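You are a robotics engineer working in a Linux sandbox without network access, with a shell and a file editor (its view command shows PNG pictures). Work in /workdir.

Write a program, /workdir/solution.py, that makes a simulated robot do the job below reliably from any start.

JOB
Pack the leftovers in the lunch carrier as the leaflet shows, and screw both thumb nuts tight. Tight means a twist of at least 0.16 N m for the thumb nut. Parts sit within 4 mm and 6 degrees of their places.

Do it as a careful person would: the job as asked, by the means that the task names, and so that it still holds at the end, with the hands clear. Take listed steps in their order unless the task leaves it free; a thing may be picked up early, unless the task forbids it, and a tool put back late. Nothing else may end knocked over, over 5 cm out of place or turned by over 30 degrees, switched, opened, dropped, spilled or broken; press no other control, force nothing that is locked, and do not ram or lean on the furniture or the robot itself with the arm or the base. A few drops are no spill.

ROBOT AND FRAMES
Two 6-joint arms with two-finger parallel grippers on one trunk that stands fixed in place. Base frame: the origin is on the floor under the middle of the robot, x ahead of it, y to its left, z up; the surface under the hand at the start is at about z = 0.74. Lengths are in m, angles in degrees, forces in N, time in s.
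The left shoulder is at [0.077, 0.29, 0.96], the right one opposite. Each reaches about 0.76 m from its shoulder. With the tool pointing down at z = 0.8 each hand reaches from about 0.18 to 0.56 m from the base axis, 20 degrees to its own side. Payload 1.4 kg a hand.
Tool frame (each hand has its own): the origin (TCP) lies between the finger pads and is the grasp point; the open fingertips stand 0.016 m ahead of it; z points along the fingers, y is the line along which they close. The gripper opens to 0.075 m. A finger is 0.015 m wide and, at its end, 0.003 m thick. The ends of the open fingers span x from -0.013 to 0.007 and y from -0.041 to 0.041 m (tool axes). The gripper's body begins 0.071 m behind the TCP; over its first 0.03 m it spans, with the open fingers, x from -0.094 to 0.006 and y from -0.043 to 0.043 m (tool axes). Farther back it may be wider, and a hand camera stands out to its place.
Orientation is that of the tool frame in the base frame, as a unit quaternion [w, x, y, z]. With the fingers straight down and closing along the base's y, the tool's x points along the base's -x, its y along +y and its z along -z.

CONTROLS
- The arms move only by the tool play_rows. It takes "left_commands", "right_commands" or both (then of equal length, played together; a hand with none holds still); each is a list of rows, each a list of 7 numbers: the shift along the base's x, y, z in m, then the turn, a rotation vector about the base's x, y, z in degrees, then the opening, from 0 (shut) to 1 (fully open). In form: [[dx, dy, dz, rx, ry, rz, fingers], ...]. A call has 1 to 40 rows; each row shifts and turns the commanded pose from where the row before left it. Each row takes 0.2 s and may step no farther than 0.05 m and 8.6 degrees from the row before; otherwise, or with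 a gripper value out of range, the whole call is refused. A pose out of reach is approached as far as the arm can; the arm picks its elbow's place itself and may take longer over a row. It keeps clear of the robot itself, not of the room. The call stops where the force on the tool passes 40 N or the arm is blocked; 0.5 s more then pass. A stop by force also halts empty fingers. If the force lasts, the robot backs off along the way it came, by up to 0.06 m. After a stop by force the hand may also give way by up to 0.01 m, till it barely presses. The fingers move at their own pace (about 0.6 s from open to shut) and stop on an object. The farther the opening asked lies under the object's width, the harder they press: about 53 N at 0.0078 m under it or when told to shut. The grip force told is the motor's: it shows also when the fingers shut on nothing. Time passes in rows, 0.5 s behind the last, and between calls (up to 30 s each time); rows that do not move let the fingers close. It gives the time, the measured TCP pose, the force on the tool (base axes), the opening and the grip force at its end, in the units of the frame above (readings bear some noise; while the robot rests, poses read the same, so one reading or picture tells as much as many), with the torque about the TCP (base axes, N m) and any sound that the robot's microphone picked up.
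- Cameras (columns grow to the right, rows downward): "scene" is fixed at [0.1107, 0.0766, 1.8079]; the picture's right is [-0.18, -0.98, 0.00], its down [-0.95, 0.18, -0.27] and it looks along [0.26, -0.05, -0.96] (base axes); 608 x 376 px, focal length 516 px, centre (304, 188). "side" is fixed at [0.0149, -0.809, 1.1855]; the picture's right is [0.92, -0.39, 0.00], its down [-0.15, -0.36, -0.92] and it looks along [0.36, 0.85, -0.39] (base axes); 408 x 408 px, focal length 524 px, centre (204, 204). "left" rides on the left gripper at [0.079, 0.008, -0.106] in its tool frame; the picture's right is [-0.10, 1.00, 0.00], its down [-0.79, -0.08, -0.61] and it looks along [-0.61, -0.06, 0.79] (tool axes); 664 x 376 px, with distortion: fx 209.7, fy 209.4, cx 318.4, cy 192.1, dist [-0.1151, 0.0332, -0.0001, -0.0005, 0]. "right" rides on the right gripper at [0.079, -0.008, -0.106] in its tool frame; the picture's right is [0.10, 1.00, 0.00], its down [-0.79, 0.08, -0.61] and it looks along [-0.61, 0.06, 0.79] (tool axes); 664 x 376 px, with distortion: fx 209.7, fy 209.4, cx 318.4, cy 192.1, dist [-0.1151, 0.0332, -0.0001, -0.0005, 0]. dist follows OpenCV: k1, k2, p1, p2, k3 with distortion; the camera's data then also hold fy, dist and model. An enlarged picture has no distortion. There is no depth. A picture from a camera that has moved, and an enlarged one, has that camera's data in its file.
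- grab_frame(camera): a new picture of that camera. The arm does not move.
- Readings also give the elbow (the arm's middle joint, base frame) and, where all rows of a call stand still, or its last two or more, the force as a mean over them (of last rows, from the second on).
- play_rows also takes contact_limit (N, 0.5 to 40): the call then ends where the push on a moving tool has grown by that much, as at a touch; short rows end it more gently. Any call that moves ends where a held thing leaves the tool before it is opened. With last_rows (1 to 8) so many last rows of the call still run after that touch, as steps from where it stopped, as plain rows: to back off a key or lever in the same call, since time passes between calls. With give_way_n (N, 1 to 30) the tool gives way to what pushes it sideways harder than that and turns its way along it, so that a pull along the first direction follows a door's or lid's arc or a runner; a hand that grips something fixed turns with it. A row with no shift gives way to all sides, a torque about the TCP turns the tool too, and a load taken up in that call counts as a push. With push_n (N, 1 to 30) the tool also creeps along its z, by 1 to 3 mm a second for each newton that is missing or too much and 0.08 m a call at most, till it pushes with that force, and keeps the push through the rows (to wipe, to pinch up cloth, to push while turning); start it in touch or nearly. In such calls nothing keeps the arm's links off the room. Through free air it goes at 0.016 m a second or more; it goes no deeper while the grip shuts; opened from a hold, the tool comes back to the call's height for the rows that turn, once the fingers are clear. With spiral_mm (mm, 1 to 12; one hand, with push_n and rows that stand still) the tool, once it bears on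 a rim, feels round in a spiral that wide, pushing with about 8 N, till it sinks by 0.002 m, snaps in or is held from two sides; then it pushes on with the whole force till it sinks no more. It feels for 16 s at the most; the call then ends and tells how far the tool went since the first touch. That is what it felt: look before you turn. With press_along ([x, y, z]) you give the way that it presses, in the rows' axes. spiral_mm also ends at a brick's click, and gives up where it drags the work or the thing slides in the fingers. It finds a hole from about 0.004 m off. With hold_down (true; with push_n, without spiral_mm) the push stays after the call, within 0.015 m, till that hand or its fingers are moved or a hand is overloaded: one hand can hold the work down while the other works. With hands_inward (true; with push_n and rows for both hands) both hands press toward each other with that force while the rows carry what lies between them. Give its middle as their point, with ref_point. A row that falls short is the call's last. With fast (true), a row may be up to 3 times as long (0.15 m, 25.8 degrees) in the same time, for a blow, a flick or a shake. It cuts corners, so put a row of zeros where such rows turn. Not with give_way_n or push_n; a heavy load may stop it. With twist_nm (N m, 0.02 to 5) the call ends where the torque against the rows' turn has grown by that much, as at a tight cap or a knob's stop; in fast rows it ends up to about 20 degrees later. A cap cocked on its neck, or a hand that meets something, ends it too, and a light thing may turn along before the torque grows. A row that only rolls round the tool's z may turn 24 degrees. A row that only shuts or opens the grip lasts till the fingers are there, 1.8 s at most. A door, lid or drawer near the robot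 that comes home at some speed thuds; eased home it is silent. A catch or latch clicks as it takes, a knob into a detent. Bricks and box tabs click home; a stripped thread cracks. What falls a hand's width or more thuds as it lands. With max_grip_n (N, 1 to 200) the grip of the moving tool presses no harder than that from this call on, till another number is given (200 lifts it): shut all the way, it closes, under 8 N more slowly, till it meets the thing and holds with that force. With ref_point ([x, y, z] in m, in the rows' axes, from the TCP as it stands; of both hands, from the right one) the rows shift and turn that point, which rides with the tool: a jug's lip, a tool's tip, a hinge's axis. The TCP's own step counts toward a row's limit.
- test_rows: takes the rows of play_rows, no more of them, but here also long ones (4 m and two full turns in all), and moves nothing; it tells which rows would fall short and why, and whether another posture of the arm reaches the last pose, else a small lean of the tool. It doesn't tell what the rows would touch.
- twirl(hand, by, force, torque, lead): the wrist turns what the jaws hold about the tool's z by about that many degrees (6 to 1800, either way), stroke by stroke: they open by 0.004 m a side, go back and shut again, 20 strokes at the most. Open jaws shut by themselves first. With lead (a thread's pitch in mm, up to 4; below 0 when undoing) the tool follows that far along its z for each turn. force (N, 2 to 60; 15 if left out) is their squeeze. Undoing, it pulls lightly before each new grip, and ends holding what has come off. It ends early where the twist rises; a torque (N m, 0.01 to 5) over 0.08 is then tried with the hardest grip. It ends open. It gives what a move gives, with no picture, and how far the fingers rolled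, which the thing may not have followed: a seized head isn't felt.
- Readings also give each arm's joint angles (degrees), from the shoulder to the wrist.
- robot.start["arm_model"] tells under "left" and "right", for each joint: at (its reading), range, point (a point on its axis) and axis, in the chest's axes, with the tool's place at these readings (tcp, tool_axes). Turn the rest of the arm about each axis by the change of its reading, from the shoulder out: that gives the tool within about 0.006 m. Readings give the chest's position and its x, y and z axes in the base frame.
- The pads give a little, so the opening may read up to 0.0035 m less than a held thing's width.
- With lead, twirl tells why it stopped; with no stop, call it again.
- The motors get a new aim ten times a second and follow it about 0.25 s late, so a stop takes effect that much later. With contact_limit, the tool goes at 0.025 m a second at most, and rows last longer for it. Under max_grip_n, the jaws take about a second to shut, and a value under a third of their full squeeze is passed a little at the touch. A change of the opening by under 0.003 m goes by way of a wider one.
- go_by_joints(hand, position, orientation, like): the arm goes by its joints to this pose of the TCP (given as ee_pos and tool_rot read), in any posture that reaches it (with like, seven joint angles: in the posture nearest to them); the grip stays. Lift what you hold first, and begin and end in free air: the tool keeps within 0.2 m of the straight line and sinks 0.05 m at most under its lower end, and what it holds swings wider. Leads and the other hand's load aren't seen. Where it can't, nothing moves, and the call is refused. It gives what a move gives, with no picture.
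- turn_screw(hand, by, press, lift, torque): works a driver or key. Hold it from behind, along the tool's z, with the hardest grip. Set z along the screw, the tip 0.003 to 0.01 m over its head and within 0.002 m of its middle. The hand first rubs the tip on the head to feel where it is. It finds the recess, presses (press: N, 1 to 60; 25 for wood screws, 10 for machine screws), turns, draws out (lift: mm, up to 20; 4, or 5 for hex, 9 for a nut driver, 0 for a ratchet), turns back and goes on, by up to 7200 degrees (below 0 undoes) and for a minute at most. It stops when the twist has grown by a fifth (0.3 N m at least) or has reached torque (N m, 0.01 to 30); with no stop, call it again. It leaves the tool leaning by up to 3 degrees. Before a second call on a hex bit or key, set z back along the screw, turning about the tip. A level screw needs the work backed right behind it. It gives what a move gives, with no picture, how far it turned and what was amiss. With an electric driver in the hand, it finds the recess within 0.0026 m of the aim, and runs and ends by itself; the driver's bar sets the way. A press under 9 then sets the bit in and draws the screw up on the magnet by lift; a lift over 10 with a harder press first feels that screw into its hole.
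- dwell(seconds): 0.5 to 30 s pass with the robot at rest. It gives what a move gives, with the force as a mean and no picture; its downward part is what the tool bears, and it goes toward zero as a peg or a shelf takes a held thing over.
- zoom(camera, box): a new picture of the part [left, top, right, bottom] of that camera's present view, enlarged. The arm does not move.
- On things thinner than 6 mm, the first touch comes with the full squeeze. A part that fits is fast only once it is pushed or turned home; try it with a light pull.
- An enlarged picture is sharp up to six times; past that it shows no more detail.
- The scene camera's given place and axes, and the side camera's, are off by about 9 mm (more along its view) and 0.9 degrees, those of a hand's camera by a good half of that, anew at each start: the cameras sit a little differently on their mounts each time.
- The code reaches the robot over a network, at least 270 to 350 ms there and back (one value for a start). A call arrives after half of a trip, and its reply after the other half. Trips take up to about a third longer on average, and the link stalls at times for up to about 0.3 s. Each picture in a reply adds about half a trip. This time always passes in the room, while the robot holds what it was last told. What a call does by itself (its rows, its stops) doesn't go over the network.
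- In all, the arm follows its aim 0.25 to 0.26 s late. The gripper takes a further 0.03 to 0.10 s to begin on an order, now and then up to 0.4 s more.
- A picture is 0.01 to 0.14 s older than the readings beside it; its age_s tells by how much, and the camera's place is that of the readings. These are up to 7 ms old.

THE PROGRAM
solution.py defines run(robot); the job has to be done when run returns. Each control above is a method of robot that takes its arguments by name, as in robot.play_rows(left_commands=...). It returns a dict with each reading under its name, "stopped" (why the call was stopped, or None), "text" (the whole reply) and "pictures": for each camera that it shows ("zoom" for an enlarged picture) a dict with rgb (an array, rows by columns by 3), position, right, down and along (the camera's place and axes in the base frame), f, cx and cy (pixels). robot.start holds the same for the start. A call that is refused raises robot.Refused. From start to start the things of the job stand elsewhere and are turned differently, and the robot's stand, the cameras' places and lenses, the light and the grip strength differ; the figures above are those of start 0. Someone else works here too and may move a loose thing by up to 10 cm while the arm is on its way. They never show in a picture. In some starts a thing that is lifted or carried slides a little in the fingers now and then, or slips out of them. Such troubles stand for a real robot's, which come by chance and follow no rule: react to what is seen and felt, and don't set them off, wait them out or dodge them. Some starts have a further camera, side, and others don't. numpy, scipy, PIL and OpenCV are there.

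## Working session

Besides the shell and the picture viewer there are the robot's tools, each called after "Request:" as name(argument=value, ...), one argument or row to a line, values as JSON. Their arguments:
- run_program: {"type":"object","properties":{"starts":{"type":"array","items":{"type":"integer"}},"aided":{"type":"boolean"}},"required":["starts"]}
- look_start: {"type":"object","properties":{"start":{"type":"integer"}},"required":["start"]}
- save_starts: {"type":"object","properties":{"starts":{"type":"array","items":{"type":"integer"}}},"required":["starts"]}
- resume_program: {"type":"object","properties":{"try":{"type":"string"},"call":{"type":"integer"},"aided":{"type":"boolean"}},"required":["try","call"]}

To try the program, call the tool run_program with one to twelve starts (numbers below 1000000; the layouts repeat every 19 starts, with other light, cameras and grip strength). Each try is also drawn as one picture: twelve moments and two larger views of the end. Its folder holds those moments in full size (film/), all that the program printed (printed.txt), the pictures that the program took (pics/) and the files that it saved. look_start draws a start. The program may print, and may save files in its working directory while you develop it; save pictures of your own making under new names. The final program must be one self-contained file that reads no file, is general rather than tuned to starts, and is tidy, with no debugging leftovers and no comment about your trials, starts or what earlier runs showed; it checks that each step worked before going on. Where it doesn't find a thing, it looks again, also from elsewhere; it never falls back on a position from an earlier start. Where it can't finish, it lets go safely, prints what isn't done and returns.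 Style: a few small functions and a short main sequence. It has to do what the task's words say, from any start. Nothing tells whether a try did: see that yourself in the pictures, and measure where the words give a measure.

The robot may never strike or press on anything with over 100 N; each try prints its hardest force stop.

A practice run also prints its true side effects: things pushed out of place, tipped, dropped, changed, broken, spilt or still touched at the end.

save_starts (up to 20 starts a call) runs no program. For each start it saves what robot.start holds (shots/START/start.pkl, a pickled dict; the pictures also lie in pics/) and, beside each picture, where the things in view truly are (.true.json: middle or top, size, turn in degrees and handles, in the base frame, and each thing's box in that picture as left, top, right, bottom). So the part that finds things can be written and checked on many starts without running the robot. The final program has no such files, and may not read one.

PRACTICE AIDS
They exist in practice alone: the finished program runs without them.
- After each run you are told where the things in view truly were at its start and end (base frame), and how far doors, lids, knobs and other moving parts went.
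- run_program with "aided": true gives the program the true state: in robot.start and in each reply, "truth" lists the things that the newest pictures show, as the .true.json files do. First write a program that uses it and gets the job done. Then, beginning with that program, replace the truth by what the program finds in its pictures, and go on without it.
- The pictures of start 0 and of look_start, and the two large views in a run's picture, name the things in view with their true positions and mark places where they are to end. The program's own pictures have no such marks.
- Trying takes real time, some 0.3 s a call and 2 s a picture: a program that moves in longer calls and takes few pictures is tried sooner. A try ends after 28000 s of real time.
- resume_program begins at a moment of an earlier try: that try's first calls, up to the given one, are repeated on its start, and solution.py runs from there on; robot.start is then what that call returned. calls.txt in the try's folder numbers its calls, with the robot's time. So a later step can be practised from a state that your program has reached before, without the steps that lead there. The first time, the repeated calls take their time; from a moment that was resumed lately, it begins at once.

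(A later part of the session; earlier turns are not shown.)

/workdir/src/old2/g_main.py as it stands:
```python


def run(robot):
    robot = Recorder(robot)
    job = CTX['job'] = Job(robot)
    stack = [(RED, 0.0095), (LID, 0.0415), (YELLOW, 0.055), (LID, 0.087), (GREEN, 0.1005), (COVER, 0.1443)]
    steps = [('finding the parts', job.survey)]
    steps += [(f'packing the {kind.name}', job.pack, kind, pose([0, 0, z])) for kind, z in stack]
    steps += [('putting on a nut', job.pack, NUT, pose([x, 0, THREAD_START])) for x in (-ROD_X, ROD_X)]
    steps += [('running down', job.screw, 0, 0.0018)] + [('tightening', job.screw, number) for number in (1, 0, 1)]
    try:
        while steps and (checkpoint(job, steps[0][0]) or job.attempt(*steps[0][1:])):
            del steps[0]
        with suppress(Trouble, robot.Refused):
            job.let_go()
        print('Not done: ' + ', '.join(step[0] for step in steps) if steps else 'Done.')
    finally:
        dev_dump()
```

```bash
cd /workdir/src; cat c_arm.py d_find.py e_plan.py
```

```text
# Moving: the arms are soft and sticky, so each move is read back and corrected.

JOINTS = [0, 1, 3, 4, 5, 6]
FRICTION = np.array([0.46, 0.92, 0.68, 0.62, 0.55, 0.72]) * DEG
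QUIVER = FRICTION * [1, 1, -1, 1, 0.8, 0.65]
STIFFNESS = np.array([80, 80, 80, 12, 12, 11])
CLEAR = 0.97
FLEX = spread(1.5, 0.4)


class Linkage(Node):
    """The chain from the shoulder to the tool; its errors are the zeros of the joints."""

    def __init__(self, world, start, hand):
        model, chest = start['arm_model'][hand], pose(start['chest position'])
        chest[:3, :3] = np.transpose(start['chest axes'])
        shoulder = pose(model['point'][0])
        self.zero, self.limits = (np.array(model[key])[JOINTS] * DEG for key in ('at', 'range'))
        self.pivots = apply(inv(shoulder), model['point'])[JOINTS]
        axes = np.array(model['axis'])[JOINTS]
        self.axes = axes / norm(axes, axis=1)[:, None]
        self.tool = inv(shoulder) @ pose(model['tcp'], turn_of(np.transpose(model['tool_axes'])))
        self.mount, self.q = chest @ shoulder, self.zero
        super().__init__(world, Node(world, None, self.mount, spread(4, 0.8)), None, np.full(6, 1.5 * DEG))

    def forward(self, q):
        """The tool's pose from the shoulder, and the twists of the joints."""
        T, axes, pivots = np.eye(4), [], []
        for pivot, axis, angle in zip(self.pivots, self.axes, q - self.zero):
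            axes.append(T[:3, :3] @ axis)
            pivots.append(apply(T, pivot))
            link = pose(turn=axis * angle)
            link[:3, 3] = pivot - link[:3, :3] @ pivot
            T = T @ link
        return T @ self.tool, np.c_[np.cross(pivots, axes), axes].T

    def inverse(self, goal, q=None):
        """Joint angles for a pose from the shoulder, or None if the arm is too short."""
        if q is None:
            _, bearing, _, heading, _, _ = polar(goal)
            q = np.r_[bearing * self.axes[0, 2], self.zero[1:5], -heading * self.axes[0, 2]]
        for _ in range(30):
            T, J = self.forward(q)
            J[:3] += np.cross(J[3:].T, T[:3, 3]).T
            error = np.r_[goal[:3, 3] - T[:3, 3], turn_of(goal @ inv(T))]
            if np.abs(error).max() < 2e-5:
                return q
            step = np.linalg.solve(J.T @ J + 1e-6 * np.eye(6), J.T @ error)
            q = q + step * min(1, 0.4 / np.abs(step).max())
        return None

    def offset(self):
        return self.forward(self.q + self.world.x[self.slot])[0]

    def twists(self):
        return adjoint(self.parent.pose()) @ self.forward(self.q + self.world.x[self.slot])[1]


def polar(T):
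    """A tool pose as radius, bearing, height, heading from the bearing, side lean and lean."""
    bearing = np.arctan2(T[1, 3], T[0, 3])
    angles = Rotation.from_matrix((spin(-bearing) @ T @ pose(turn=[0, np.pi, 0]))[:3, :3]).as_euler('ZXY')
    return np.r_[np.hypot(T[0, 3], T[1, 3]), bearing, T[2, 3], angles]


def from_polar(v):
    hand = pose([v[0], 0, v[2]], Rotation.from_euler('ZXY', v[3:]).as_rotvec())
    return spin(v[1]) @ hand @ pose(turn=[0, np.pi, 0])


class Arm:
    def __init__(self, world, robot, hand):
        self.world, self.robot, self.hand = world, robot, hand
        self.side = 1 if hand == 'left' else -1
        self.links = Linkage(world, robot.start, hand)
        self.tool = Node(world, self.links, np.eye(4), FLEX)
        self.read(robot.start)
        self.camera = Camera(world, robot, hand, self.tool)
        self.command, self.bias, self.opening = self.links.q, np.zeros(6), 0.075
        self.load, self.idle_twists = None, []

    def read(self, reply):
        w, x, y, z = reply[self.hand + '_tool_rot']
        T = pose(reply[self.hand + '_ee_pos'], Rotation.from_quat([x, y, z, w]).as_rotvec())
        angles = np.array(reply[self.hand + '_joint angles'])[JOINTS] * DEG
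        q = self.links.inverse(inv(self.links.mount) @ T, angles)
        q = angles if q is None else (q + angles) / 2
        keep = np.exp(-0.01 - norm(q - self.links.q) ** 2)
        self.tool.forget(keep, FLEX * np.sqrt(1 - keep ** 2))
        self.links.q, self.width, self.twist = q, reply[self.hand + '_width'], reply[self.hand + '_ft_torque'][2]

    def solve(self, goal):
        """The readings at which the tool is truly at the goal, or None."""
        q = self.links.inverse(inv(self.links.parent.pose()) @ goal @ inv(self.tool.offset()))
        return None if q is None else q - self.world.x[self.links.slot]

    def reach(self, goal):
        q = self.solve(goal)
        if q is None or np.abs(q - np.clip(q, *self.links.limits.T)).max() > 1 * DEG:
            raise Trouble(f'the {self.hand} arm does not reach')
        return q

    def learn(self, error):
        """Keeps track of how far the joints stay off their command."""
        self.bias = np.clip(self.bias + error, -2.5 * DEG, 2.5 * DEG)

    def margin(self, goal, bend=20 * DEG):
        """How far the joints stay from their limits, and the elbow from its least bend, at the goal."""
        q = self.solve(goal)
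        if q is None:
            return -np.pi
        return min((q - self.links.limits[:, 0]).min(), (self.links.limits[:, 1] - q).min(), q[2] - bend)

    def nearest(self, goal):
        """The goal, drawn toward the shoulder as far as the arm needs to reach it."""
        inward = (self.links.mount - goal)[:3, 3] * [1, 1, 0]
        options = (pose(inward * share) @ goal for share in np.arange(0, 0.4, 0.02))
        return next((T for T in options if self.margin(T) > 3 * DEG), goal)

    def play(self, path, **options):
        """Commands a path of joint angles; tells whether it was played to its end."""
        poses = [self.links.mount @ self.links.forward(q)[0] for q in [self.command, *path]]
        rows = []
        for a, b in zip(poses, poses[1:]):
            shift, turn = b[:3, 3] - a[:3, 3], turn_of(b @ inv(a)) / DEG
            count = int(max(norm(shift) / 0.049, norm(turn) / 8.5)) + 1
            rows += [np.r_[shift / count, turn / count, self.opening / 0.075].tolist()] * count
        self.command = path[-1]
        for first in range(0, len(rows), 40):
            reply = self.robot.play_rows(**{self.hand + '_commands': rows[first:first + 40]}, **options)
            self.read(reply)
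            if reply['stopped']:
                self.command = self.links.q
                if 'twist_nm' in options and 'torque grew' in reply['stopped']:
                    return False
                raise Trouble(f"the {self.hand} arm was stopped: {reply['stopped']}")
        return True

    def droop(self, q):
        """How far the joints give under the load."""
        if not self.load:
            return np.zeros(6)
        T, J = self.links.forward(q)
        weight = [0, 0, -9.81 * self.load.kind.mass]
        return J.T @ np.r_[weight, np.cross(apply(T @ self.load.offset(), [0, 0, 0.012]), weight)] / STIFFNESS

    def route(self, a, b, shares):
        """Poses on an arc round the shoulder, bent inward as far as hand and load need to pass the leaflet."""
        points = np.vstack([HAND, *fingers(self.opening)])
        if self.load:
            points = np.vstack([points, apply(inv(self.tool.pose()), extent(self.load))])
        for bend in np.linspace(0, 0.4, 9) * a[0] * abs(b[1] - a[1]):
            poses = [from_polar(a + share * (b - a) - np.eye(6)[0] * bend * np.sin(np.pi * share)) for share in shares]
            rooms = [self.world.room(apply(self.links.mount @ T, points)) for T in poses]
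            if min(rooms) > min(rooms[0], rooms[-1], 0.03) - 0.005:
                break
        return poses

    def move(self, goal, speed=0.18, quiver=False, borne=True):
        """Moves to the goal. A quiver, which dies away at the end, keeps the joints from sticking short of it."""
        target = self.reach(goal)
        A, B = (self.links.forward(q)[0] for q in (self.command, target + self.bias - self.droop(target) * borne))
        a, b = polar(A), polar(B)
        if self.load:
            speed = min(speed, 0.04 / self.load.kind.mass)
        count = int(max(norm(B[:3, 3] - A[:3, 3]) / speed * 5, norm((b - a)[[1, 3, 4, 5]]) / DEG / 6)) + 2
        path = [self.command]
        for T in self.route(a, b, (1 - np.cos(np.pi * np.arange(count + 1) / count)) / 2)[1:]:
            q = self.links.inverse(T, path[-1])
            path.append(path[-1] if q is None else q)
        path = np.array(path[1:] + path[-1:] * 10 * quiver)
        if quiver:
            left = np.arange(len(path))[::-1, None]
            path += (-1) ** left * np.interp(left, [0, 1, 10], [0, 0.6, 2.2]) * QUIVER
        self.play(np.clip(path, *(self.links.limits + [0.3 * DEG, -0.3 * DEG]).T))
        return target - self.links.q

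    def settle(self, goal, within=0.0015, speed=0.08):
        """Comes to rest at the goal in free air."""
        for _ in range(4):
            self.learn(0.7 * self.move(goal, speed, quiver=True))
            error = inv(goal) @ self.tool.pose()
            if norm(error[:3, 3]) + 0.05 * norm(turn_of(error)) < within:
                break

    def swing(self, goals, opening, rest=0, **options):
        """Sets the fingers, follows the goals with each joint led by its friction, and rests for some rows."""
        path = np.array([self.reach(goal) for goal in goals])
        steps = np.diff(path, axis=0)
        path = list(path[1:] + self.bias + FRICTION * np.tanh(50 * steps / np.abs(steps).max()))
        self.opening = opening
        return self.play([self.command] * 2 + path + path[-1:] * rest, **options)

    def grip(self, opening, force=200):
        self.opening = opening
        self.play([self.command] * 2, max_grip_n=force)

    def holds(self, body):
        return self.opening == 0 and abs(self.width - body.kind.width) < 0.0028

    def travel(self, goal, height=CLEAR):
        """Up, across at this height or more, and to a stop over the goal."""
        here = self.tool.pose()
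        if here[2, 3] < height - 0.01:
            self.move(self.nearest(raised(here, height - here[2, 3])))
        self.move(self.nearest(raised(goal, max(height - goal[2, 3], 0))))

    def park(self):
        rest = grip_at([0.15, self.side * 0.53, CLEAR], self.side * 60, 10)
        if norm((rest - self.tool.pose())[:3, 3]) > 0.06:
            self.travel(rest)

    def shoot(self, bodies=None):
        """A picture of the hand camera, with the gripper blanked out."""
        picture = self.camera.shoot(bodies and np.vstack([extent(body) for body in bodies]))
        palm = box((-0.09, 0.014), (-0.07, 0.07), (-0.052, -0.07))
        for corners in [finger[piece] for finger in fingers(self.width) for piece in FINGER_PIECES] + [palm]:
            hull = cv2.convexHull(picture.project(apply(self.tool.pose(), corners)).astype(np.int32))
            cv2.fillPoly(picture.clear, [hull], 0)
            cv2.polylines(picture.clear, [hull], True, 0, int(picture.focal[0] / 50) + 2)
        return picture

    def find_fingers(self):
        """Learns from the outline of the fingers how the camera sits on the hand."""
        edges = finger_outline(self.width)
        return self.world.fit(self.camera.shoot(apply(self.tool.pose(), edges)), {self.tool: edges})


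def extent(body):
    return apply(body.pose(), np.vstack([apply(s.at, c) for s in body.solids for c in s.circles]))


# Finding: rims are sought in the picture as it would look from straight above.

GRID = np.stack(np.meshgrid(np.arange(0.18, 0.72, 0.001), np.arange(-0.53, 0.6, 0.001), indexing='ij'), -1)
UNSEEN = pose([0, 0, -10])
ON_TABLE = spread([30, 30, 0.2], [0.1, 0.1, 5])


def rim_places(picture, solid):
    """The likeliest poses on the table for a body with this top rim."""
    pixels = picture.project(np.dstack([GRID, np.full(GRID.shape[:2], TABLE + solid.high)]))
    field = soften(edge_field(sample(picture.log, pixels), 1.2)) * picture.shows(pixels)
    yaws = np.arange(0, np.pi, 12 * DEG if np.ptp(solid.radius) else np.pi)
    scores, half = [], int(solid.radius[0] * 1000) + 5
    for yaw in yaws:
        z = (np.arange(-half, half + 1)[:, None] + 1j * np.arange(-half, half + 1)) / 1000 / np.exp(1j * yaw) + 1e-9
        u, v = z.real / solid.radius[0], z.imag / solid.radius[1]
        ring = np.exp(-0.5 * ((np.hypot(u, v) - 1) * solid.radius[1] / 0.0008) ** 2)
        normal = np.angle(u / solid.radius[0] + 1j * v / solid.radius[1]) + yaw
        scores.append(-fftconvolve(field, ring * np.exp(2j * normal) / ring.sum(), 'same').real)
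    best = np.max(scores, axis=0)
    peaks = np.argwhere((best == maximum_filter(best, 25)) & (best > 0.2))
    peaks = sorted(map(tuple, peaks), key=lambda peak: -best[peak])[:8]
    return [pose([*GRID[peak], TABLE], [0, 0, yaws[np.argmax([s[peak] for s in scores])]]) for peak in peaks]


def colour_fits(picture, kind, T):
    if not kind.hues:
        return True
    ring = apply(T, Cylinder.circle([0.009] * 2, 0.016) if kind is NUT else Cylinder.circle([0.046] * 2, 0.038))
    far_side = ring[(ring - T[:3, 3])[:, :2] @ (T - picture.camera.pose())[:2, 3] >= 0]
    colour = np.median(sample(picture.rgb, picture.project(far_side)[None]), axis=1, keepdims=True)
    hue, saturation, _ = cv2.cvtColor(np.float32(colour / 255), cv2.COLOR_RGB2HSV)[0, 0]
    low, high = kind.hues
    return (hue - low) % 360 < high - low and saturation > 0.2


def best_yaw(trial, body, picture):
    def match(yaw):
        body.local = start @ spin(yaw)
        edges = trial.visible(body, picture)
        edges = edges[norm(edges[:, 0, :2], axis=1) > 0.05]
        if len(edges) < 10:
            return 0
        pixels, normals, _, _ = trial.linearise(picture, {body: edges})
        return picture.contrast(pixels[:, None], normals, 1).sum() / (len(edges) + 30)

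    start = body.local
    coarse = max(np.arange(0, 180, 3) * DEG, key=match)
    return start @ spin(max(coarse + np.arange(-1, 2) * DEG, key=match))


def sightings(picture, kind, taken):
    """Match, pose and picture for each free place where the picture may show a body of this shape."""
    for T in rim_places(picture, kind.solids[0]):
        rim = picture.project(apply(T, kind.solids[0].circles[0]))
        if picture.shows(rim).mean() < 0.8 or overlaps(kind, T, taken):
            continue
        trial, view = World(), copy.copy(picture)
        view.camera = Node(trial, None, picture.camera.pose(), spread(0, 0))
        body = Node(trial, None, T, spread([3, 3, 0.2], [0.1, 0.1, 4]), kind)
        if not kind.round:
            body.solids = kind.solids[:1]
            if trial.observe(view, [body], least=0) < kind.match - 0.1:
                continue
            body.attach(None, body.pose(), spread([1, 1, 0.2], [0.1, 0.1, 2]))
            body.solids = kind.solids
            body.local = best_yaw(trial, body, view)
        match = trial.observe(view, [body], least=0)
        if match > kind.match:
            yield match * picture.shows(picture.project(extent(body))).mean() ** 2, body.pose(), picture


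def find_leaflet(picture, frame):
    """The middle of the foot of the leaflet, which leans back somewhere behind the frame."""
    corners = np.array([[0, -0.21, 0], [0, 0.21, 0], [0.068, 0.21, 0.296], [0.068, -0.21, 0.296]])
    sides = np.roll(corners, -1, 0) - corners
    edges = (corners + np.linspace(0.02, 0.98, 30)[:, None, None] * sides).reshape(-1, 3)
    places = frame[:3, 3] + box(np.arange(0.05, 0.2, 0.003), np.arange(-0.15, 0.15, 0.003), [0])
    along = picture.project(places.mean(0) + edges + np.tile(sides, (30, 1)) / 100) - picture.project(places.mean(0) + edges)
    normals = along[:, ::-1] * [1, -1] / norm(along, axis=1)[:, None]
    return places[picture.contrast(picture.project(edges[:, None] + places), normals, 1.5).sum(0).argmax()]


def clearance(points, bodies):
    """The least distance from the points to the bodies."""
    return min([solid.distance(apply(inv(body.pose()), points)).min() for body in bodies for solid in body.solids] + [1])


def gap(kind, T, bodies):
    """The room between the bodies and the footprint of a body of this kind at T."""
    points = np.vstack([apply(T @ s.at, s.circles[0][::2] * [size, size, 1]) for s in kind.solids for size in (1, 0.5)])
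    return min(clearance(points * [1, 1, 0] + [0, 0, TABLE + z], bodies) for z in (0.004, 0.013, 0.032))


def overlaps(kind, T, bodies):
    return clearance([T[:3, 3] + [0, 0, 0.005]], bodies) < kind.solids[0].radius.min() - 0.01


def hidden(point, eye, bodies):
    """Whether any of the bodies stands between the eye and the point."""
    return any(solid.moved(body.pose()).hides([point], eye, 0)[0] for body in bodies for solid in body.solids)


def laden(body):
    """The kind of the body, with the solids of all that it carries."""
    carried = [solid.moved(b.offset()) for b in body.world.bodies if b.parent is body for solid in b.solids]
    return replace(body.kind, solids=body.solids + carried)


def locate(world, pictures, bodies):
    """Seeks the bodies on the table and gives those that were not found."""
    for body in bodies:
        body.attach(None, UNSEEN, ON_TABLE)
    taken, seen, found = [body for body in world.bodies if body not in bodies], {}, {}
    for body in bodies:
        if body.kind not in seen:
            seen[body.kind] = [s for picture in pictures for s in sightings(picture, laden(body), taken)]
        for _, T, picture in sorted(seen[body.kind], key=lambda s: -s[0]):
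            top, eye = apply(T, [0, 0, body.solids[0].high]), picture.camera.pose()[:3, 3]
            if colour_fits(picture, body.kind, T) and not overlaps(body.kind, T, taken) and not hidden(top, eye, taken):
                body.attach(None, T, ON_TABLE)
                taken.append(body)
                found[body] = picture
                break
    outlines = {body: world.visible(body, picture, taken) for body, picture in found.items()}
    for picture in pictures:
        world.fit(picture, {b: outlines[b] for b in found if found[b] is picture}, least=0, within=0.001)
    for body in found:
        body.forget(1, spread([1, 1, 0], [0, 0, 3]))
    return [body for body in bodies if body not in found]


# Planning: which arm takes a body, by which grip, and where on the table there is room.

HAND = np.vstack([box(np.linspace(-0.094, 0.006, 11), np.linspace(-0.043, 0.043, 10), [-0.062, -0.1]),
                  box(np.linspace(0.02, 0.1, 9), [-0.015, 0, 0.015], [-0.1]),
                  box(np.linspace(-0.1, 0.012, 7), np.linspace(-0.06, 0.06, 7), [-0.15, -0.2]),
                  *(np.linspace([-0.025, y, -0.008], [-0.095, y, -0.055], 9) for y in (-0.01, 0.01))])
SIGHT = np.linspace([0.02, 0, -0.02], [0.079, 0, -0.106], 12)
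HOVER = 0.05
STEP = 3.75


def ease(arm, body, place, grip):
    """Above 0 where the arm has this grip on the body at this place with room to spare; about 1 at the best."""
    tool = place @ grip
    margin = arm.margin(tool, 32 * DEG)
    lift = max(HOVER, TABLE + ABOVE_RODS - place[2, 3]) if place[2, 3] > TABLE + 0.005 else HOVER
    if margin < 0 or (margin := min(margin, arm.margin(raised(tool, lift)))) < 0:
        return -1
    if arm.margin(arm.nearest(raised(tool, CLEAR - tool[2, 3]))) < 3 * DEG:
        return -1
    edges = [(f[:, None] + f).reshape(-1, 3) / 2 for f in fingers(body.kind.opening)]
    points = apply(tool, np.vstack([HAND, SIGHT, *edges]))
    obstacles = [b for b in arm.world.bodies if b is not body and
                 (norm((b.pose() - place)[:2, 3]) > 0.02 or (b.kind, body.kind) == (FRAME, LID))]
    room = min(clearance(points, obstacles), arm.world.room(points))
    score = min(margin / (12 * DEG), (room - 0.002) / 0.016, 1) + 0.1 * min(margin / (40 * DEG), 1)
    return score * arm.world.random.uniform(1 - arm.world.waver, 1)


def best_turn(arm, body, place, grip):
    """The ease and the angle of the best among the turns that leave the body as it is."""
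    turns = np.arange(0, 360, 15 if body.kind.round else 180) * DEG
    return max((ease(arm, body, place @ spin(turn), grip), turn) for turn in turns)


def ways_to_take(arms, body):
    ways = []
    for arm, (rank, grip) in itertools.product(arms, enumerate(body.kind.grips)):
        taking, turn = best_turn(arm, body, body.pose(), grip)
        if taking > 0.15:
            ways.append((taking, rank, arm, grip, turn))
    return ways


def choose(ways, body, end, slack):
    """The best arm, grip and turn about the end pose for taking the body there, or None.

    A plan has to be easy, or at most this slack less so than the easiest of the ways to take the body."""
    plans, least = [], min(0.55, max((way[0] for way in ways), default=0) - slack)
    for taking, rank, arm, grip, turn in ways:
        giving, end_turn = best_turn(arm, body, end, grip)
        if min(taking, giving) > max(least, 0.1):
            quality = min(taking, giving) + 0.1 * (taking + giving) - 0.03 * rank
            plans.append((quality, (arm, spin(turn) @ grip, spin(end_turn - turn))))
    return max(plans, key=lambda plan: plan[0], default=(0, None))[1]


def choose_stroke(arms, nut):
    """The best arm to turn the nut, and its grips along a quarter turn clockwise."""
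    plans = []
    for arm, lean in itertools.product(arms, (30, 38)):
        grips = [grip_at([0, 0, 0.013], heading, lean) for heading in np.arange(450, -1, -STEP)]
        eases = [ease(arm, nut, nut.pose(), grip) for grip in grips[::4]]
        plans += [(min(eases[i:i + 7]) - lean / 80, arm, grips[4 * i:4 * i + 25]) for i in range(24)]
    quality, arm, grips = max(plans, key=lambda plan: plan[0])
    if quality < -0.3:
        raise Trouble('no hand has room to turn the nut')
    return arm, grips


def comfort(arms, place):
    """How well both arms work across the rods of a frame at this place."""
    return min(max(arm.margin(place @ grip_at([0, 0, 0.19], heading, 30)) for heading in (-90, 90)) for arm in arms)


def berth(body):
    """The free room that the fingers need round a body on the table."""
    return 0.035 if body.kind is NUT else 0.015
```

```bash
cd /workdir/src; cat f_job.py g_main.py
```

```text
# The job.

# The leaflet's order, and the height of each part's seat over the foot of the frame.
STACK = [(RED, 0.0095), (LID, 0.0415), (YELLOW, 0.055), (LID, 0.087), (GREEN, 0.1005), (COVER, 0.1443)]
THREAD_START, PITCH, SNUG, TIGHT = 0.155, 0.001, 0.0018, 0.16
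# Where a hand camera looks round from: y, heading and lean.
VIEWS = (0.24, -10, 10), (0.1, -80, 20), (0.38, 30, 10), (0.05, -30, 0)
# How far a body may have moved since it was last seen, likely and at the worst, and the least match that counts.
RESTING = spread([0.5, 0.5, 0], [0, 0, 0.3]), spread([6, 6, 0], [0, 0, 4]), 0.4
LYING = spread([3, 3, 0.2], [0.1, 0.1, 3]), spread([8, 8, 1], [1, 1, 8]), 0.5
HELD = spread(1, 1), spread(5, 6), 0.38
RELEASED = spread(2, 2), spread(6, 6), 0.45
ON_ROD = spread([0.1, 0.1, 0.7], 0.1), spread([0.3, 0.3, 3], 1), 0.52


class Job(World):
    def __init__(self, robot):
        super().__init__()
        self.robot = robot
        self.arms = [Arm(self, robot, hand) for hand in ('left', 'right')]
        self.scene = Camera(self, robot, 'scene')
        kinds = RED, YELLOW, GREEN, COVER, LID, LID, FRAME, NUT, NUT
        self.bodies = [Node(self, None, UNSEEN, ON_TABLE, kind) for kind in kinds]
        self.frame, self.leaflet, self.table = self.bodies[6], UNSEEN[:3, 3], None
        self.homes, self.seats, self.packed = {}, {}, []
        self.random, self.waver = np.random.default_rng(0), 0

    def carrier(self):
        return [self.frame] + [body for body in self.bodies if body.parent is self.frame]

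    def room(self, points):
        """How far the points stay from the leaflet and from the robot's trunk."""
        x, y, z = (points - self.leaflet).T
        leaflet = np.max([0.23 * z - x, np.abs(y) - 0.21, z - 0.3], axis=0) - 0.006
        return min(leaflet.min(), np.maximum(points[:, 0] - 0.18, points[:, 2] - 0.85).min())

    def make_way(self, arm=None):
        for other in self.arms:
            if other is not arm:
                other.park()

    def track(self, picture, bodies, doubts):
        """Whether the bodies are seen, when the first has moved a little or else somewhat more."""
        for level, least in enumerate((0.6, doubts[2] - self.waver / 8)):
            bodies[0].forget(1, doubts[level])
            if bodies[0].parent is self.frame:
                self.frame.forget(1, RESTING[level])
            if self.observe(picture, bodies, least=least) >= least:
                return True
        return False

    def find_carrier(self, pictures):
        """Whether the partly packed frame is seen, where it was or elsewhere."""
        before = self.frame.pose()
        if self.track(pictures[1], self.carrier(), RESTING):
            return True
        found = not locate(self, pictures, [self.frame])
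        if found and self.frame.pose()[:, 0] @ before[:, 0] < 0:
            self.frame.attach(None, self.frame.pose() @ spin(np.pi), spread([4, 4, 0.2], [0.1, 0.1, 3]))
        return found

    def survey(self):
        """Finds what lies on the table: from above, and what is missing then with the hand cameras."""
        self.make_way()
        pictures = [self.scene.shoot(box([0.25, 0.64], [y - 0.22, y + 0.22], [TABLE])) for y in (-0.3, 0.03, 0.36)]
        loose = [body for body in self.bodies if not body.parent]
        if len(self.carrier()) > 1 and self.find_carrier(pictures):
            loose.remove(self.frame)
        missing = locate(self, pictures, loose)
        for arm in self.arms:
            for number, (y, heading, lean) in enumerate(VIEWS):
                if missing or (self.table is None and number < 2):
                    arm.move(arm.nearest(grip_at([0.36, arm.side * y, CLEAR], arm.side * heading, lean)))
                    missing = self.look_round(arm, missing)
            arm.park()
        if self.frame in missing:
            raise Trouble('the frame is not to be seen')
        if self.table is None:
            points = np.vstack([extent(body) for body in self.bodies if body not in missing])[:, :2]
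            self.leaflet, self.table = find_leaflet(self.scene.shoot(), self.frame.pose()), (points.min(0), points.max(0))

    def look_round(self, arm, missing):
        """Learns the errors of the arm from the bodies that its camera shows, and seeks the missing ones."""
        arm.find_fingers()
        picture, eye = arm.shoot(), arm.camera.pose()[:3, 3]
        known = [body for body in self.bodies if body not in missing]
        for body in sorted(known, key=lambda b: -len(self.visible(b, picture)) / norm(b.pose()[:3, 3] - eye)):
            self.observe(picture, [body], least=0.45)
        return locate(self, [picture], missing)

    def see(self, arm, body, doubts, with_carrier=False):
        """Looks at the body with the hand camera, and at the carrier if the body is on it or about to be."""
        if body is arm.load and not arm.holds(body):
            raise Trouble(f'the {body} slipped')
        others = [b for b in self.carrier() if b is not body and (with_carrier or body.parent is self.frame)]
        picture = arm.shoot([body] + others)
        if not self.track(picture, [body], doubts):
            raise Trouble(f'the {body} is not where it was')
        if body.parent is self.frame:
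            self.observe(picture, others, least=0.45)
        elif others and not self.track(picture, others, RESTING):
            raise Trouble('the frame is not where it was')

    def approach(self, arm, body, grip, doubts):
        """Brings the open fingers round the body."""
        self.make_way(arm)
        arm.opening = body.kind.opening
        arm.travel(raised(body.pose() @ grip, HOVER))
        for height, within in ((HOVER, 0.006), (0.024, 0.002)):
            arm.settle(raised(body.pose() @ grip, height), within, 0.15)
            self.see(arm, body, doubts)
        arm.move(body.pose() @ grip, 0.03, quiver=True)

    def pick(self, arm, body, grip):
        self.approach(arm, body, grip, HELD if body.parent else LYING)
        arm.grip(0)
        if not arm.holds(body):
            raise Trouble(f'the fingers missed the {body}')
        if not body.parent:
            self.homes[body] = body.pose()
        body.attach(arm.tool, inv(arm.tool.pose()) @ body.pose(), spread(3, 5))
        arm.load = body
        arm.move(raised(arm.tool.pose(), 0.03), 0.05)
        self.see(arm, body, HELD)

    def carry(self, arm, body, goal):
        """Takes the held body over everything else to a stop above the goal."""
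        tool = goal @ inv(body.offset())
        top = max(extent(other)[:, 2].max() for other in self.bodies if other is not body)
        arm.travel(tool, tool[2, 3] - goal[2, 3] + top + 0.018)

    def set_down(self, arm, body, goal, parent=None):
        arm.move(raised(goal, -0.002) @ inv(body.offset()), 0.025, quiver=True, borne=False)
        arm.grip(body.kind.opening)
        arm.load = None
        body.attach(parent, inv(parent.pose()) @ goal if parent else goal, spread(0, 0))
        arm.move(arm.nearest(raised(arm.tool.pose(), HOVER)), 0.08)
        self.see(arm, body, RELEASED)

    def put_on_table(self, arm, body, goal):
        self.carry(arm, body, goal)
        arm.settle(raised(goal, 0.015) @ inv(body.offset()), 0.004, 0.12)
        self.see(arm, body, HELD)
        self.set_down(arm, body, goal)

    def shift(self, body, places):
        """Moves the body to the first of the places that a hand can take it to; tells whether there was one."""
        ways = ways_to_take(self.arms, body)
        for place in itertools.islice(places, 25):
            if plan := choose(ways, body, place, 0.05):
                arm, grip, turn = plan
                self.pick(arm, body, grip)
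                self.put_on_table(arm, body, place @ turn)
                return True
        return False

    def free_places(self, body, carrier_place, near):
        """Places on the table that are clear of the other bodies and of the carrier's, the nearest to a pose first."""
        others = [b for b in self.bodies if b is not body]
        carrier = Node(World(), None, carrier_place, spread(0, 0), FRAME)
        size = body.solids[0].radius[0]
        spots = box(*(np.arange(low + size, high - size, 0.015) for low, high in zip(*self.table)), [TABLE])
        for spot in sorted(spots, key=lambda spot: norm(spot - near[:3, 3])):
            place = pose(spot, [0, 0, yaw_of(near)])
            if gap(body.kind, place, others + [carrier]) > berth(body) + 0.003 and self.room(spot[None]) > size + 0.03:
                yield place

    def in_the_way(self, place):
        return [body for body in self.bodies if body is not self.frame and gap(FRAME, place, [body]) < berth(body)]

    def fetch_frame(self):
        """Brings the empty frame to where both arms work well, unless it stands there."""
        if len(self.carrier()) > 1 or comfort(self.arms, self.frame.pose()) > 20 * DEG:
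            return
        front, back = self.table[0][0] + 0.05, self.leaflet[0] - 0.085
        spots = box(np.arange(front, back, 0.01), np.arange(-0.04, 0.061, 0.01), [TABLE])
        places = [T for T in (pose(spot, [0, 0, -np.pi / 2]) for spot in spots) if comfort(self.arms, T) > 26 * DEG]
        places.sort(key=lambda T: len(self.in_the_way(T)) + norm((T - self.frame.pose())[:2, 3]) - comfort(self.arms, T) / 2)
        for place in places:
            blocking = self.in_the_way(place)
            if all(next(self.free_places(body, place, body.pose()), None) is not None for body in blocking):
                cleared = all(self.shift(body, self.free_places(body, place, body.pose())) for body in blocking)
                if cleared and self.shift(self.frame, [place]):
                    return
        raise Trouble('there is no room for the frame')

    def miss(self, body, seat):
        """How far the body is off a seat in the frame: sideways (tilt and turn count too) and in height."""
        error = inv(self.frame.pose() @ seat) @ body.pose()
        return norm(error[:2, 3]) + 0.05 * norm(turn_of(error)[:2 if body.kind.round else 3]), error[2, 3]

    def align(self, arm, body, seat, within):
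        for _ in range(4):
            arm.settle(self.frame.pose() @ seat @ inv(body.offset()), within)
            self.see(arm, body, HELD, with_carrier=True)
            if self.miss(body, seat)[0] < within:
                return

    def lower(self, arm, body, seat, lead=(0, 0, 0)):
        """Lowers the held body toward a seat, aiming off it by the lead, and tells whether it got there."""
        error = arm.move(self.frame.pose() @ pose(lead) @ seat @ inv(body.offset()), 0.025, quiver=True)
        self.see(arm, body, HELD, with_carrier=True)
        aside, high = self.miss(body, seat)
        arrived = aside < 0.006 and high < (0.003 if lead[2] else 0.006)
        if arrived and not any(lead):
            arm.learn(0.3 * error)
        return arrived

    def enter(self, arm, body, seat):
        """Gets the held body onto its rods, or a lid into its tier, and gives its height over the seat.

        Where it lands on an edge, it is lifted again and aimed against the way it slid."""
        mouth = LID_PLUG if body.kind is LID else ROD_TOP - seat[2, 3] - body.kind.ears
        height, lead = max(mouth - 0.014, 0), np.zeros(2)
        for _ in range(6):
            self.align(arm, body, pose([*lead, mouth + 0.007]) @ seat, 0.0015)
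            if self.lower(arm, body, raised(seat, height), [*lead, 0 if height else -0.004]):
                return height
            slide = (inv(self.frame.pose()) @ body.pose() - seat)[:2, 3]
            lead += self.random.normal(0, 0.0005, 2) - 0.0013 * slide / norm(slide)
            arm.move(raised(arm.tool.pose(), 0.016), 0.03)
        raise Trouble(f'the {body} does not go in')

    def next_part(self, kind, seat):
        parts = [body for body in self.bodies if body.kind is kind and body not in self.packed and body.pose()[2, 3] > 0]
        if not parts:
            raise Trouble(f'the {kind.name} is not to be seen')
        return min(parts, key=lambda body: norm((body.pose() - self.frame.pose() @ seat)[:3, 3]))

    def make_room(self, body):
        """Moves the nearest neighbour of the body away from it."""
        others = [b for b in self.bodies if b is not body and b not in self.carrier()]
        for other in sorted(others, key=lambda b: gap(body.kind, body.pose(), [b]))[:1]:
            places = self.free_places(other, self.frame.pose(), other.pose())
            self.shift(other, (place for place in places if gap(other.kind, place, [body]) > 0.07))

    def plan(self, body, seat):
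        """An arm, grip and turn that take the body to the seat. If none does so with ease, it goes by way of the table."""
        def best(slack):
            return choose(ways_to_take(self.arms, body), body, self.frame.pose() @ seat, slack)

        if not ways_to_take(self.arms, body):
            self.make_room(body)
        if not best(0.15):
            self.shift(body, self.free_places(body, self.frame.pose(), pose([-0.12, 0, 0]) @ self.frame.pose() @ seat))
        if plan := best(1):
            return plan
        raise Trouble(f'no hand can take the {body} to the frame')

    def bring(self, body, seat):
        arm, grip, turn = self.plan(body, seat)
        self.pick(arm, body, grip)
        seat = self.seats[body] = seat @ turn
        above = raised(seat, ABOVE_RODS - seat[2, 3])
        self.carry(arm, body, self.frame.pose() @ above)
        self.align(arm, body, above, 0.003)
        height = self.enter(arm, body, seat)
        while height > 0.005:
            height = max(height - 0.055, 0.005)
            if not self.lower(arm, body, raised(seat, height)):
                raise Trouble(f'the {body} sticks on the rods')
        self.set_down(arm, body, self.frame.pose() @ seat, self.frame)

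    def sits(self, body):
        aside, high = self.miss(body, self.seats.get(body, UNSEEN))
        return aside < 0.005 and -0.007 < high < 0.003

    def pack(self, kind, seat):
        """Takes a part of this kind to its seat in the frame."""
        self.fetch_frame()
        body = self.next_part(kind, seat)
        if not self.sits(body):
            self.bring(body, seat)
        if not self.sits(body):
            raise Trouble(f'the {body} does not sit right')
        body.attach(self.frame, seat, spread([0.2, 0.2, 1], 0.2) if kind is NUT else spread(0.8, [0.4, 0.4, 0.8]))
        self.packed.append(body)

    def play_of(self, nut):
        """The gap between the nut and the cover's ear."""
        cover = next(body for body in self.packed if body.kind is COVER)
        return (inv(cover.pose()) @ nut.pose())[2, 3] - 0.0052

    def strain(self, arm, nut, room):
        """Turns the held nut on in small steps; tells whether it bears well over the asked twist."""
        grip, twists = inv(nut.pose()) @ arm.tool.pose(), []
        for angle in np.arange(0, min(room, 24), 1.2):
            arm.swing([nut.pose() @ spin(-a * DEG) @ grip for a in (angle, angle + 1.2)], 0, rest=8, max_grip_n=200)
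            twists.append(arm.twist - np.median(arm.idle_twists or [0.15]))
            if twists[-1] > 2.6 * TIGHT or sum(twist > 1.8 * TIGHT for twist in twists) == 4:
                return True
        return False

    def stroke(self, arm, nut, grips):
        """Turns the nut by up to a quarter turn and goes back; tells whether it is tight."""
        def reached():
            return min(range(2, len(grips)), key=lambda i: norm(nut.pose() @ grips[i] - arm.tool.pose()))

        loose = self.play_of(nut) > 0.0005
        tools = [raised(nut.pose() @ grip, -0.001) for grip in grips[::1 + loose]]
        free = arm.swing(tools, 0, max_grip_n=35, twist_nm=2 * TIGHT)
        if not arm.holds(nut):
            raise Trouble('the fingers missed the nut')
        if free and loose:
            arm.idle_twists.append(arm.twist)
        tight = not free and self.strain(arm, nut, 90 - STEP * reached())
        nut.local = raised(nut.local, -PITCH * STEP * reached() / 360)
        arm.swing([nut.pose() @ grip for grip in grips[reached() // 2 * 2::-2]], NUT.opening)
        arm.learn(0.5 * (arm.reach(nut.pose() @ grips[0]) - arm.links.q))
        if not free:
            self.frame.forget(1, spread([3, 3, 0], [0, 0, 4]))
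            self.see(arm, nut, ON_ROD)
        return tight

    def screw(self, number, play=-1):
        """Turns a nut till it is tight, or has no more than this play."""
        nut = [body for body in self.packed if body.kind is NUT][number]
        arm, grips = choose_stroke(self.arms, nut)
        self.approach(arm, nut, grips[0], ON_ROD)
        for count in range(1, 81):
            if self.play_of(nut) < play or self.stroke(arm, nut, grips):
                break
            if count % 4 == 0:
                self.see(arm, nut, ON_ROD)
        else:
            raise Trouble('the nut does not get tight')
        self.see(arm, nut, ON_ROD)
        arm.move(arm.nearest(raised(arm.tool.pose(), HOVER)), 0.08)
        if self.play_of(nut) > max(play, 0) + 0.002:
            raise Trouble('the nut is not down on the cover')

    def put_back(self, arm, body):
        """Leaves the held body on its seat if it is there, or else where it was taken from."""
        if self.sits(body):
            return self.set_down(arm, body, self.frame.pose() @ self.seats[body], self.frame)
        self.carry(arm, body, self.homes[body])
        arm.settle(raised(self.homes[body], 0.015) @ inv(body.offset()), 0.004, 0.12)
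        self.set_down(arm, body, self.homes[body])

    def let_go(self):
        """Puts down what a hand still holds, and takes the hands away."""
        for arm in self.arms:
            for _ in range(3):
                if arm.load and arm.holds(arm.load):
                    with suppress(Trouble):
                        self.put_back(arm, arm.load)
            if arm.load:
                arm.load.attach(None, arm.load.pose(), ON_TABLE)
                arm.load = None
            if arm.opening == 0:
                arm.grip(min(arm.width + 0.018, 0.075))
        self.make_way()

    def attempt(self, step, *arguments):
        """Does a step; after a trouble it lets go, looks at everything anew and tries again, with ever more varied grips."""
        for tries, self.waver in enumerate((0, 0, 0.2, 0.4, 0.5, 0.6, 0.6)):
            try:
                if tries:
                    self.let_go()
                    self.survey()
                step(*arguments)
                return True
            except (Trouble, self.robot.Refused) as trouble:
                print('Trouble:', trouble)
        return False
def run(robot):
    job = Job(robot)
    steps = [('finding the parts', job.survey)]
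    steps += [(f'packing the {kind.name}', job.pack, kind, pose([0, 0, height])) for kind, height in STACK]
    steps += [('putting on a nut', job.pack, NUT, pose([x, 0, THREAD_START])) for x in (-ROD_X, ROD_X)]
    steps += [('running nut 1 down', job.screw, 0, SNUG)]
    steps += [(f'tightening nut {number + 1}', job.screw, number) for number in (1, 0, 1)]
    while steps and job.attempt(*steps[0][1:]):
        del steps[0]
    with suppress(Trouble, robot.Refused):
        job.let_go()
    print('Not done: ' + ', '.join(step[0] for step in steps) if steps else 'Done.')
```

View /workdir/runs/025_start68/film.png

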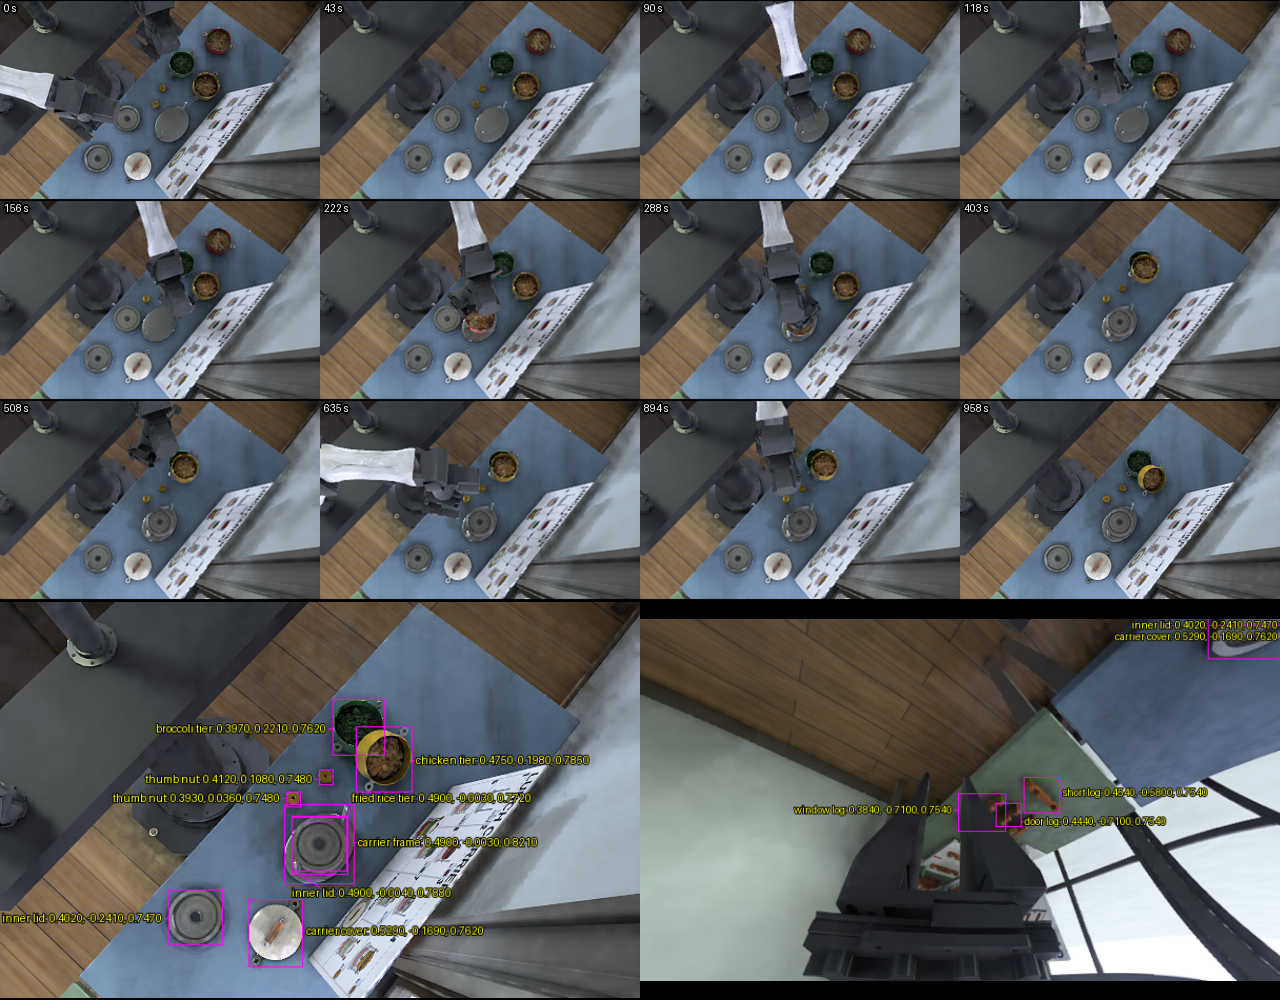

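```bash
cd /workdir; sed -n 135,152p runs/025_start68/calls.txt | cut -c1-300; cat src/z_wrap.py; cat dev/lib.py; ls runs/025_start68/pics | sed -n 1,400p | tr '\n' ' ' | cut -c1-1500
```

```text
135 365.6 s play_rows
136 366.0 s zoom
137 369.7 s play_rows
138 374.8 s play_rows
139 379.0 s play_rows
140 379.4 s zoom
141 383.1 s play_rows
142 383.4 s zoom
143 387.6 s play_rows
144 389.0 s play_rows
145 391.1 s play_rows
146 391.4 s zoom
147 394.1 s play_rows
148 395.1 s play_rows
149 396.6 s play_rows
150 403.1 s play_rows
151 403.4 s zoom
152 404.0 s zoom

def _wrap(cls, name, before=None, after=None):
    f = getattr(cls, name)
    def g(s, *a, **k):
        if before: before(s, *a, **k)
        r = f(s, *a, **k)
        if after: after(s, r, *a, **k)
        return r
    setattr(cls, name, g)
_lean = lambda grip: round(np.degrees(np.arccos(-grip[2, 2])))
_wrap(Job, 'approach', after=lambda s, r, arm, body, grip, d: note('at grip', arm, body, body.pose() @ grip))
_wrap(Job, 'pick', lambda s, arm, body, grip: log('pack', body, arm.hand, np.round(grip[:3, 3], 3), _lean(grip)), lambda s, r, arm, body, grip: note('lifted', arm, body, error=grip @ body.offset()))
_wrap(Job, 'put_on_table', lambda s, arm, body, goal: log('shift', body, arm.hand, np.round(goal[:2, 3], 3)))
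_wrap(Job, 'set_down', after=lambda s, r, arm, body, goal, parent=None: note('released', arm, body, error=inv(goal) @ body.pose()))
_wrap(Job, 'align', after=lambda s, r, arm, body, seat, within: note('align', arm, body, error=inv(s.frame.pose() @ seat) @ body.pose()))
_wrap(Job, 'lower', after=lambda s, r, arm, body, seat, lead=0: note('lower', arm, body, error=inv(s.frame.pose() @ seat) @ body.pose()))
_wrap(Job, 'attempt', lambda s, step, *a: checkpoint(s, step.__name__ + ' ' + ' '.join(getattr(x, 'name', str(x) if np.isscalar(x) else '') for x in a)))
_wrap(Job, 'screw', lambda s, n, *a: (CTX.update(nut=[b for b in s.packed if b.kind is NUT][n]), log('screw', n)))
_wrap(Job, 'see', after=lambda s, r, arm, body, doubts, *a, **k: doubts is ON_ROD and note('play %.1f' % (1000 * s.play_of(body)), arm, body))
_wrap(Arm, 'swing', after=lambda s, r, goals, opening, rest=0, **k: k and tell('fwd ' if 'twist_nm' in k else 'c 0.0 %.2f' % (s.twist - np.median(s.idle_twists or [0.15])), s, CTX['nut']))
_run = run
def run(robot):
    try: _run(Recorder(robot))
    finally: dev_dump()
import pickle,sys,time,glob,json,os
sys.path.insert(0,'/workdir/dev')
from mont import mont
def load_src(*names):
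    return ''.join(open('/workdir/src/'+n).read() for n in names)
def load(run):
    return pickle.load(open(glob.glob(f'/workdir/runs/{run}')[0]+'/log.pkl','rb'))
def pics(L):
    return [(i,list(r['pictures'].values())[0]) for i,(n,k,r) in enumerate(L['calls']) if n in('zoom','grab_frame')]
SRC=['a_geo.py','b_see.py','c_arm.py','d_find.py','e_plan.py','f_job.py','z_dev.py']
RESTORE="""
def restore(L,o):
    class R: start=L['calls'][0][2]
    w=Job(R); nodes=put_state(w,o['state'])
    pic=Picture(list(L['calls'][o['call']][2]['pictures'].values())[0],nodes[o['cam']])
    pic.clear=np.unpackbits(o['clear'])[:pic.clear.size].reshape(pic.clear.shape)
    return w,pic,[nodes[b] for b in o['bodies']]
"""
000_left.json 000_left.png 000_right.json 000_right.png 000_scene.json 000_scene.png 000_side.json 000_side.png 004_zoom.json 004_zoom.png 005_zoom.json 005_zoom.png 006_zoom.json 006_zoom.png 009_zoom.json 009_zoom.png 010_left.json 010_left.png 013_zoom.json 013_zoom.png 014_left.json 014_left.png 018_zoom.json 018_zoom.png 019_right.json 019_right.png 022_zoom.json 022_zoom.png 023_right.json 023_right.png 026_scene.json 026_scene.png 030_zoom.json 030_zoom.png 035_zoom.json 035_zoom.png 040_zoom.json 040_zoom.png 045_zoom.json 045_zoom.png 050_zoom.json 050_zoom.png 055_zoom.json 055_zoom.png 059_zoom.json 059_zoom.png 064_zoom.json 064_zoom.png 069_zoom.json 069_zoom.png 074_zoom.json 074_zoom.png 079_zoom.json 079_zoom.png 081_zoom.json 081_zoom.png 086_zoom.json 086_zoom.png 093_zoom.json 093_zoom.png 096_zoom.json 096_zoom.png 102_zoom.json 102_zoom.png 105_zoom.json 105_zoom.png 107_zoom.json 107_zoom.png 110_zoom.json 110_zoom.png 114_zoom.json 114_zoom.png 119_zoom.json 119_zoom.png 121_zoom.json 121_zoom.png 126_zoom.json 126_zoom.png 133_zoom.json 133_zoom.png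 135_zoom.json 135_zoom.png 141_zoom.json 141_zoom.png 147_zoom.json 147_zoom.png 149_zoom.json 149_zoom.png 154_zoom.json 154_zoom.png 156_zoom.json 156_zoom.png 160_zoom.json 160_zoom.png 163_zoom.json 163_zoom.png 167_zoom.json 167_zoom.png 172_zoom.json 172_zoom.png 174_zoom.json 174_zoom.png 178_zoom.json 178_zoom.png 184_zoom.json 184_zoom.png 185_zoom.json 185_zoom.png 186_zoom.json 186_zoom.png 188_z
```

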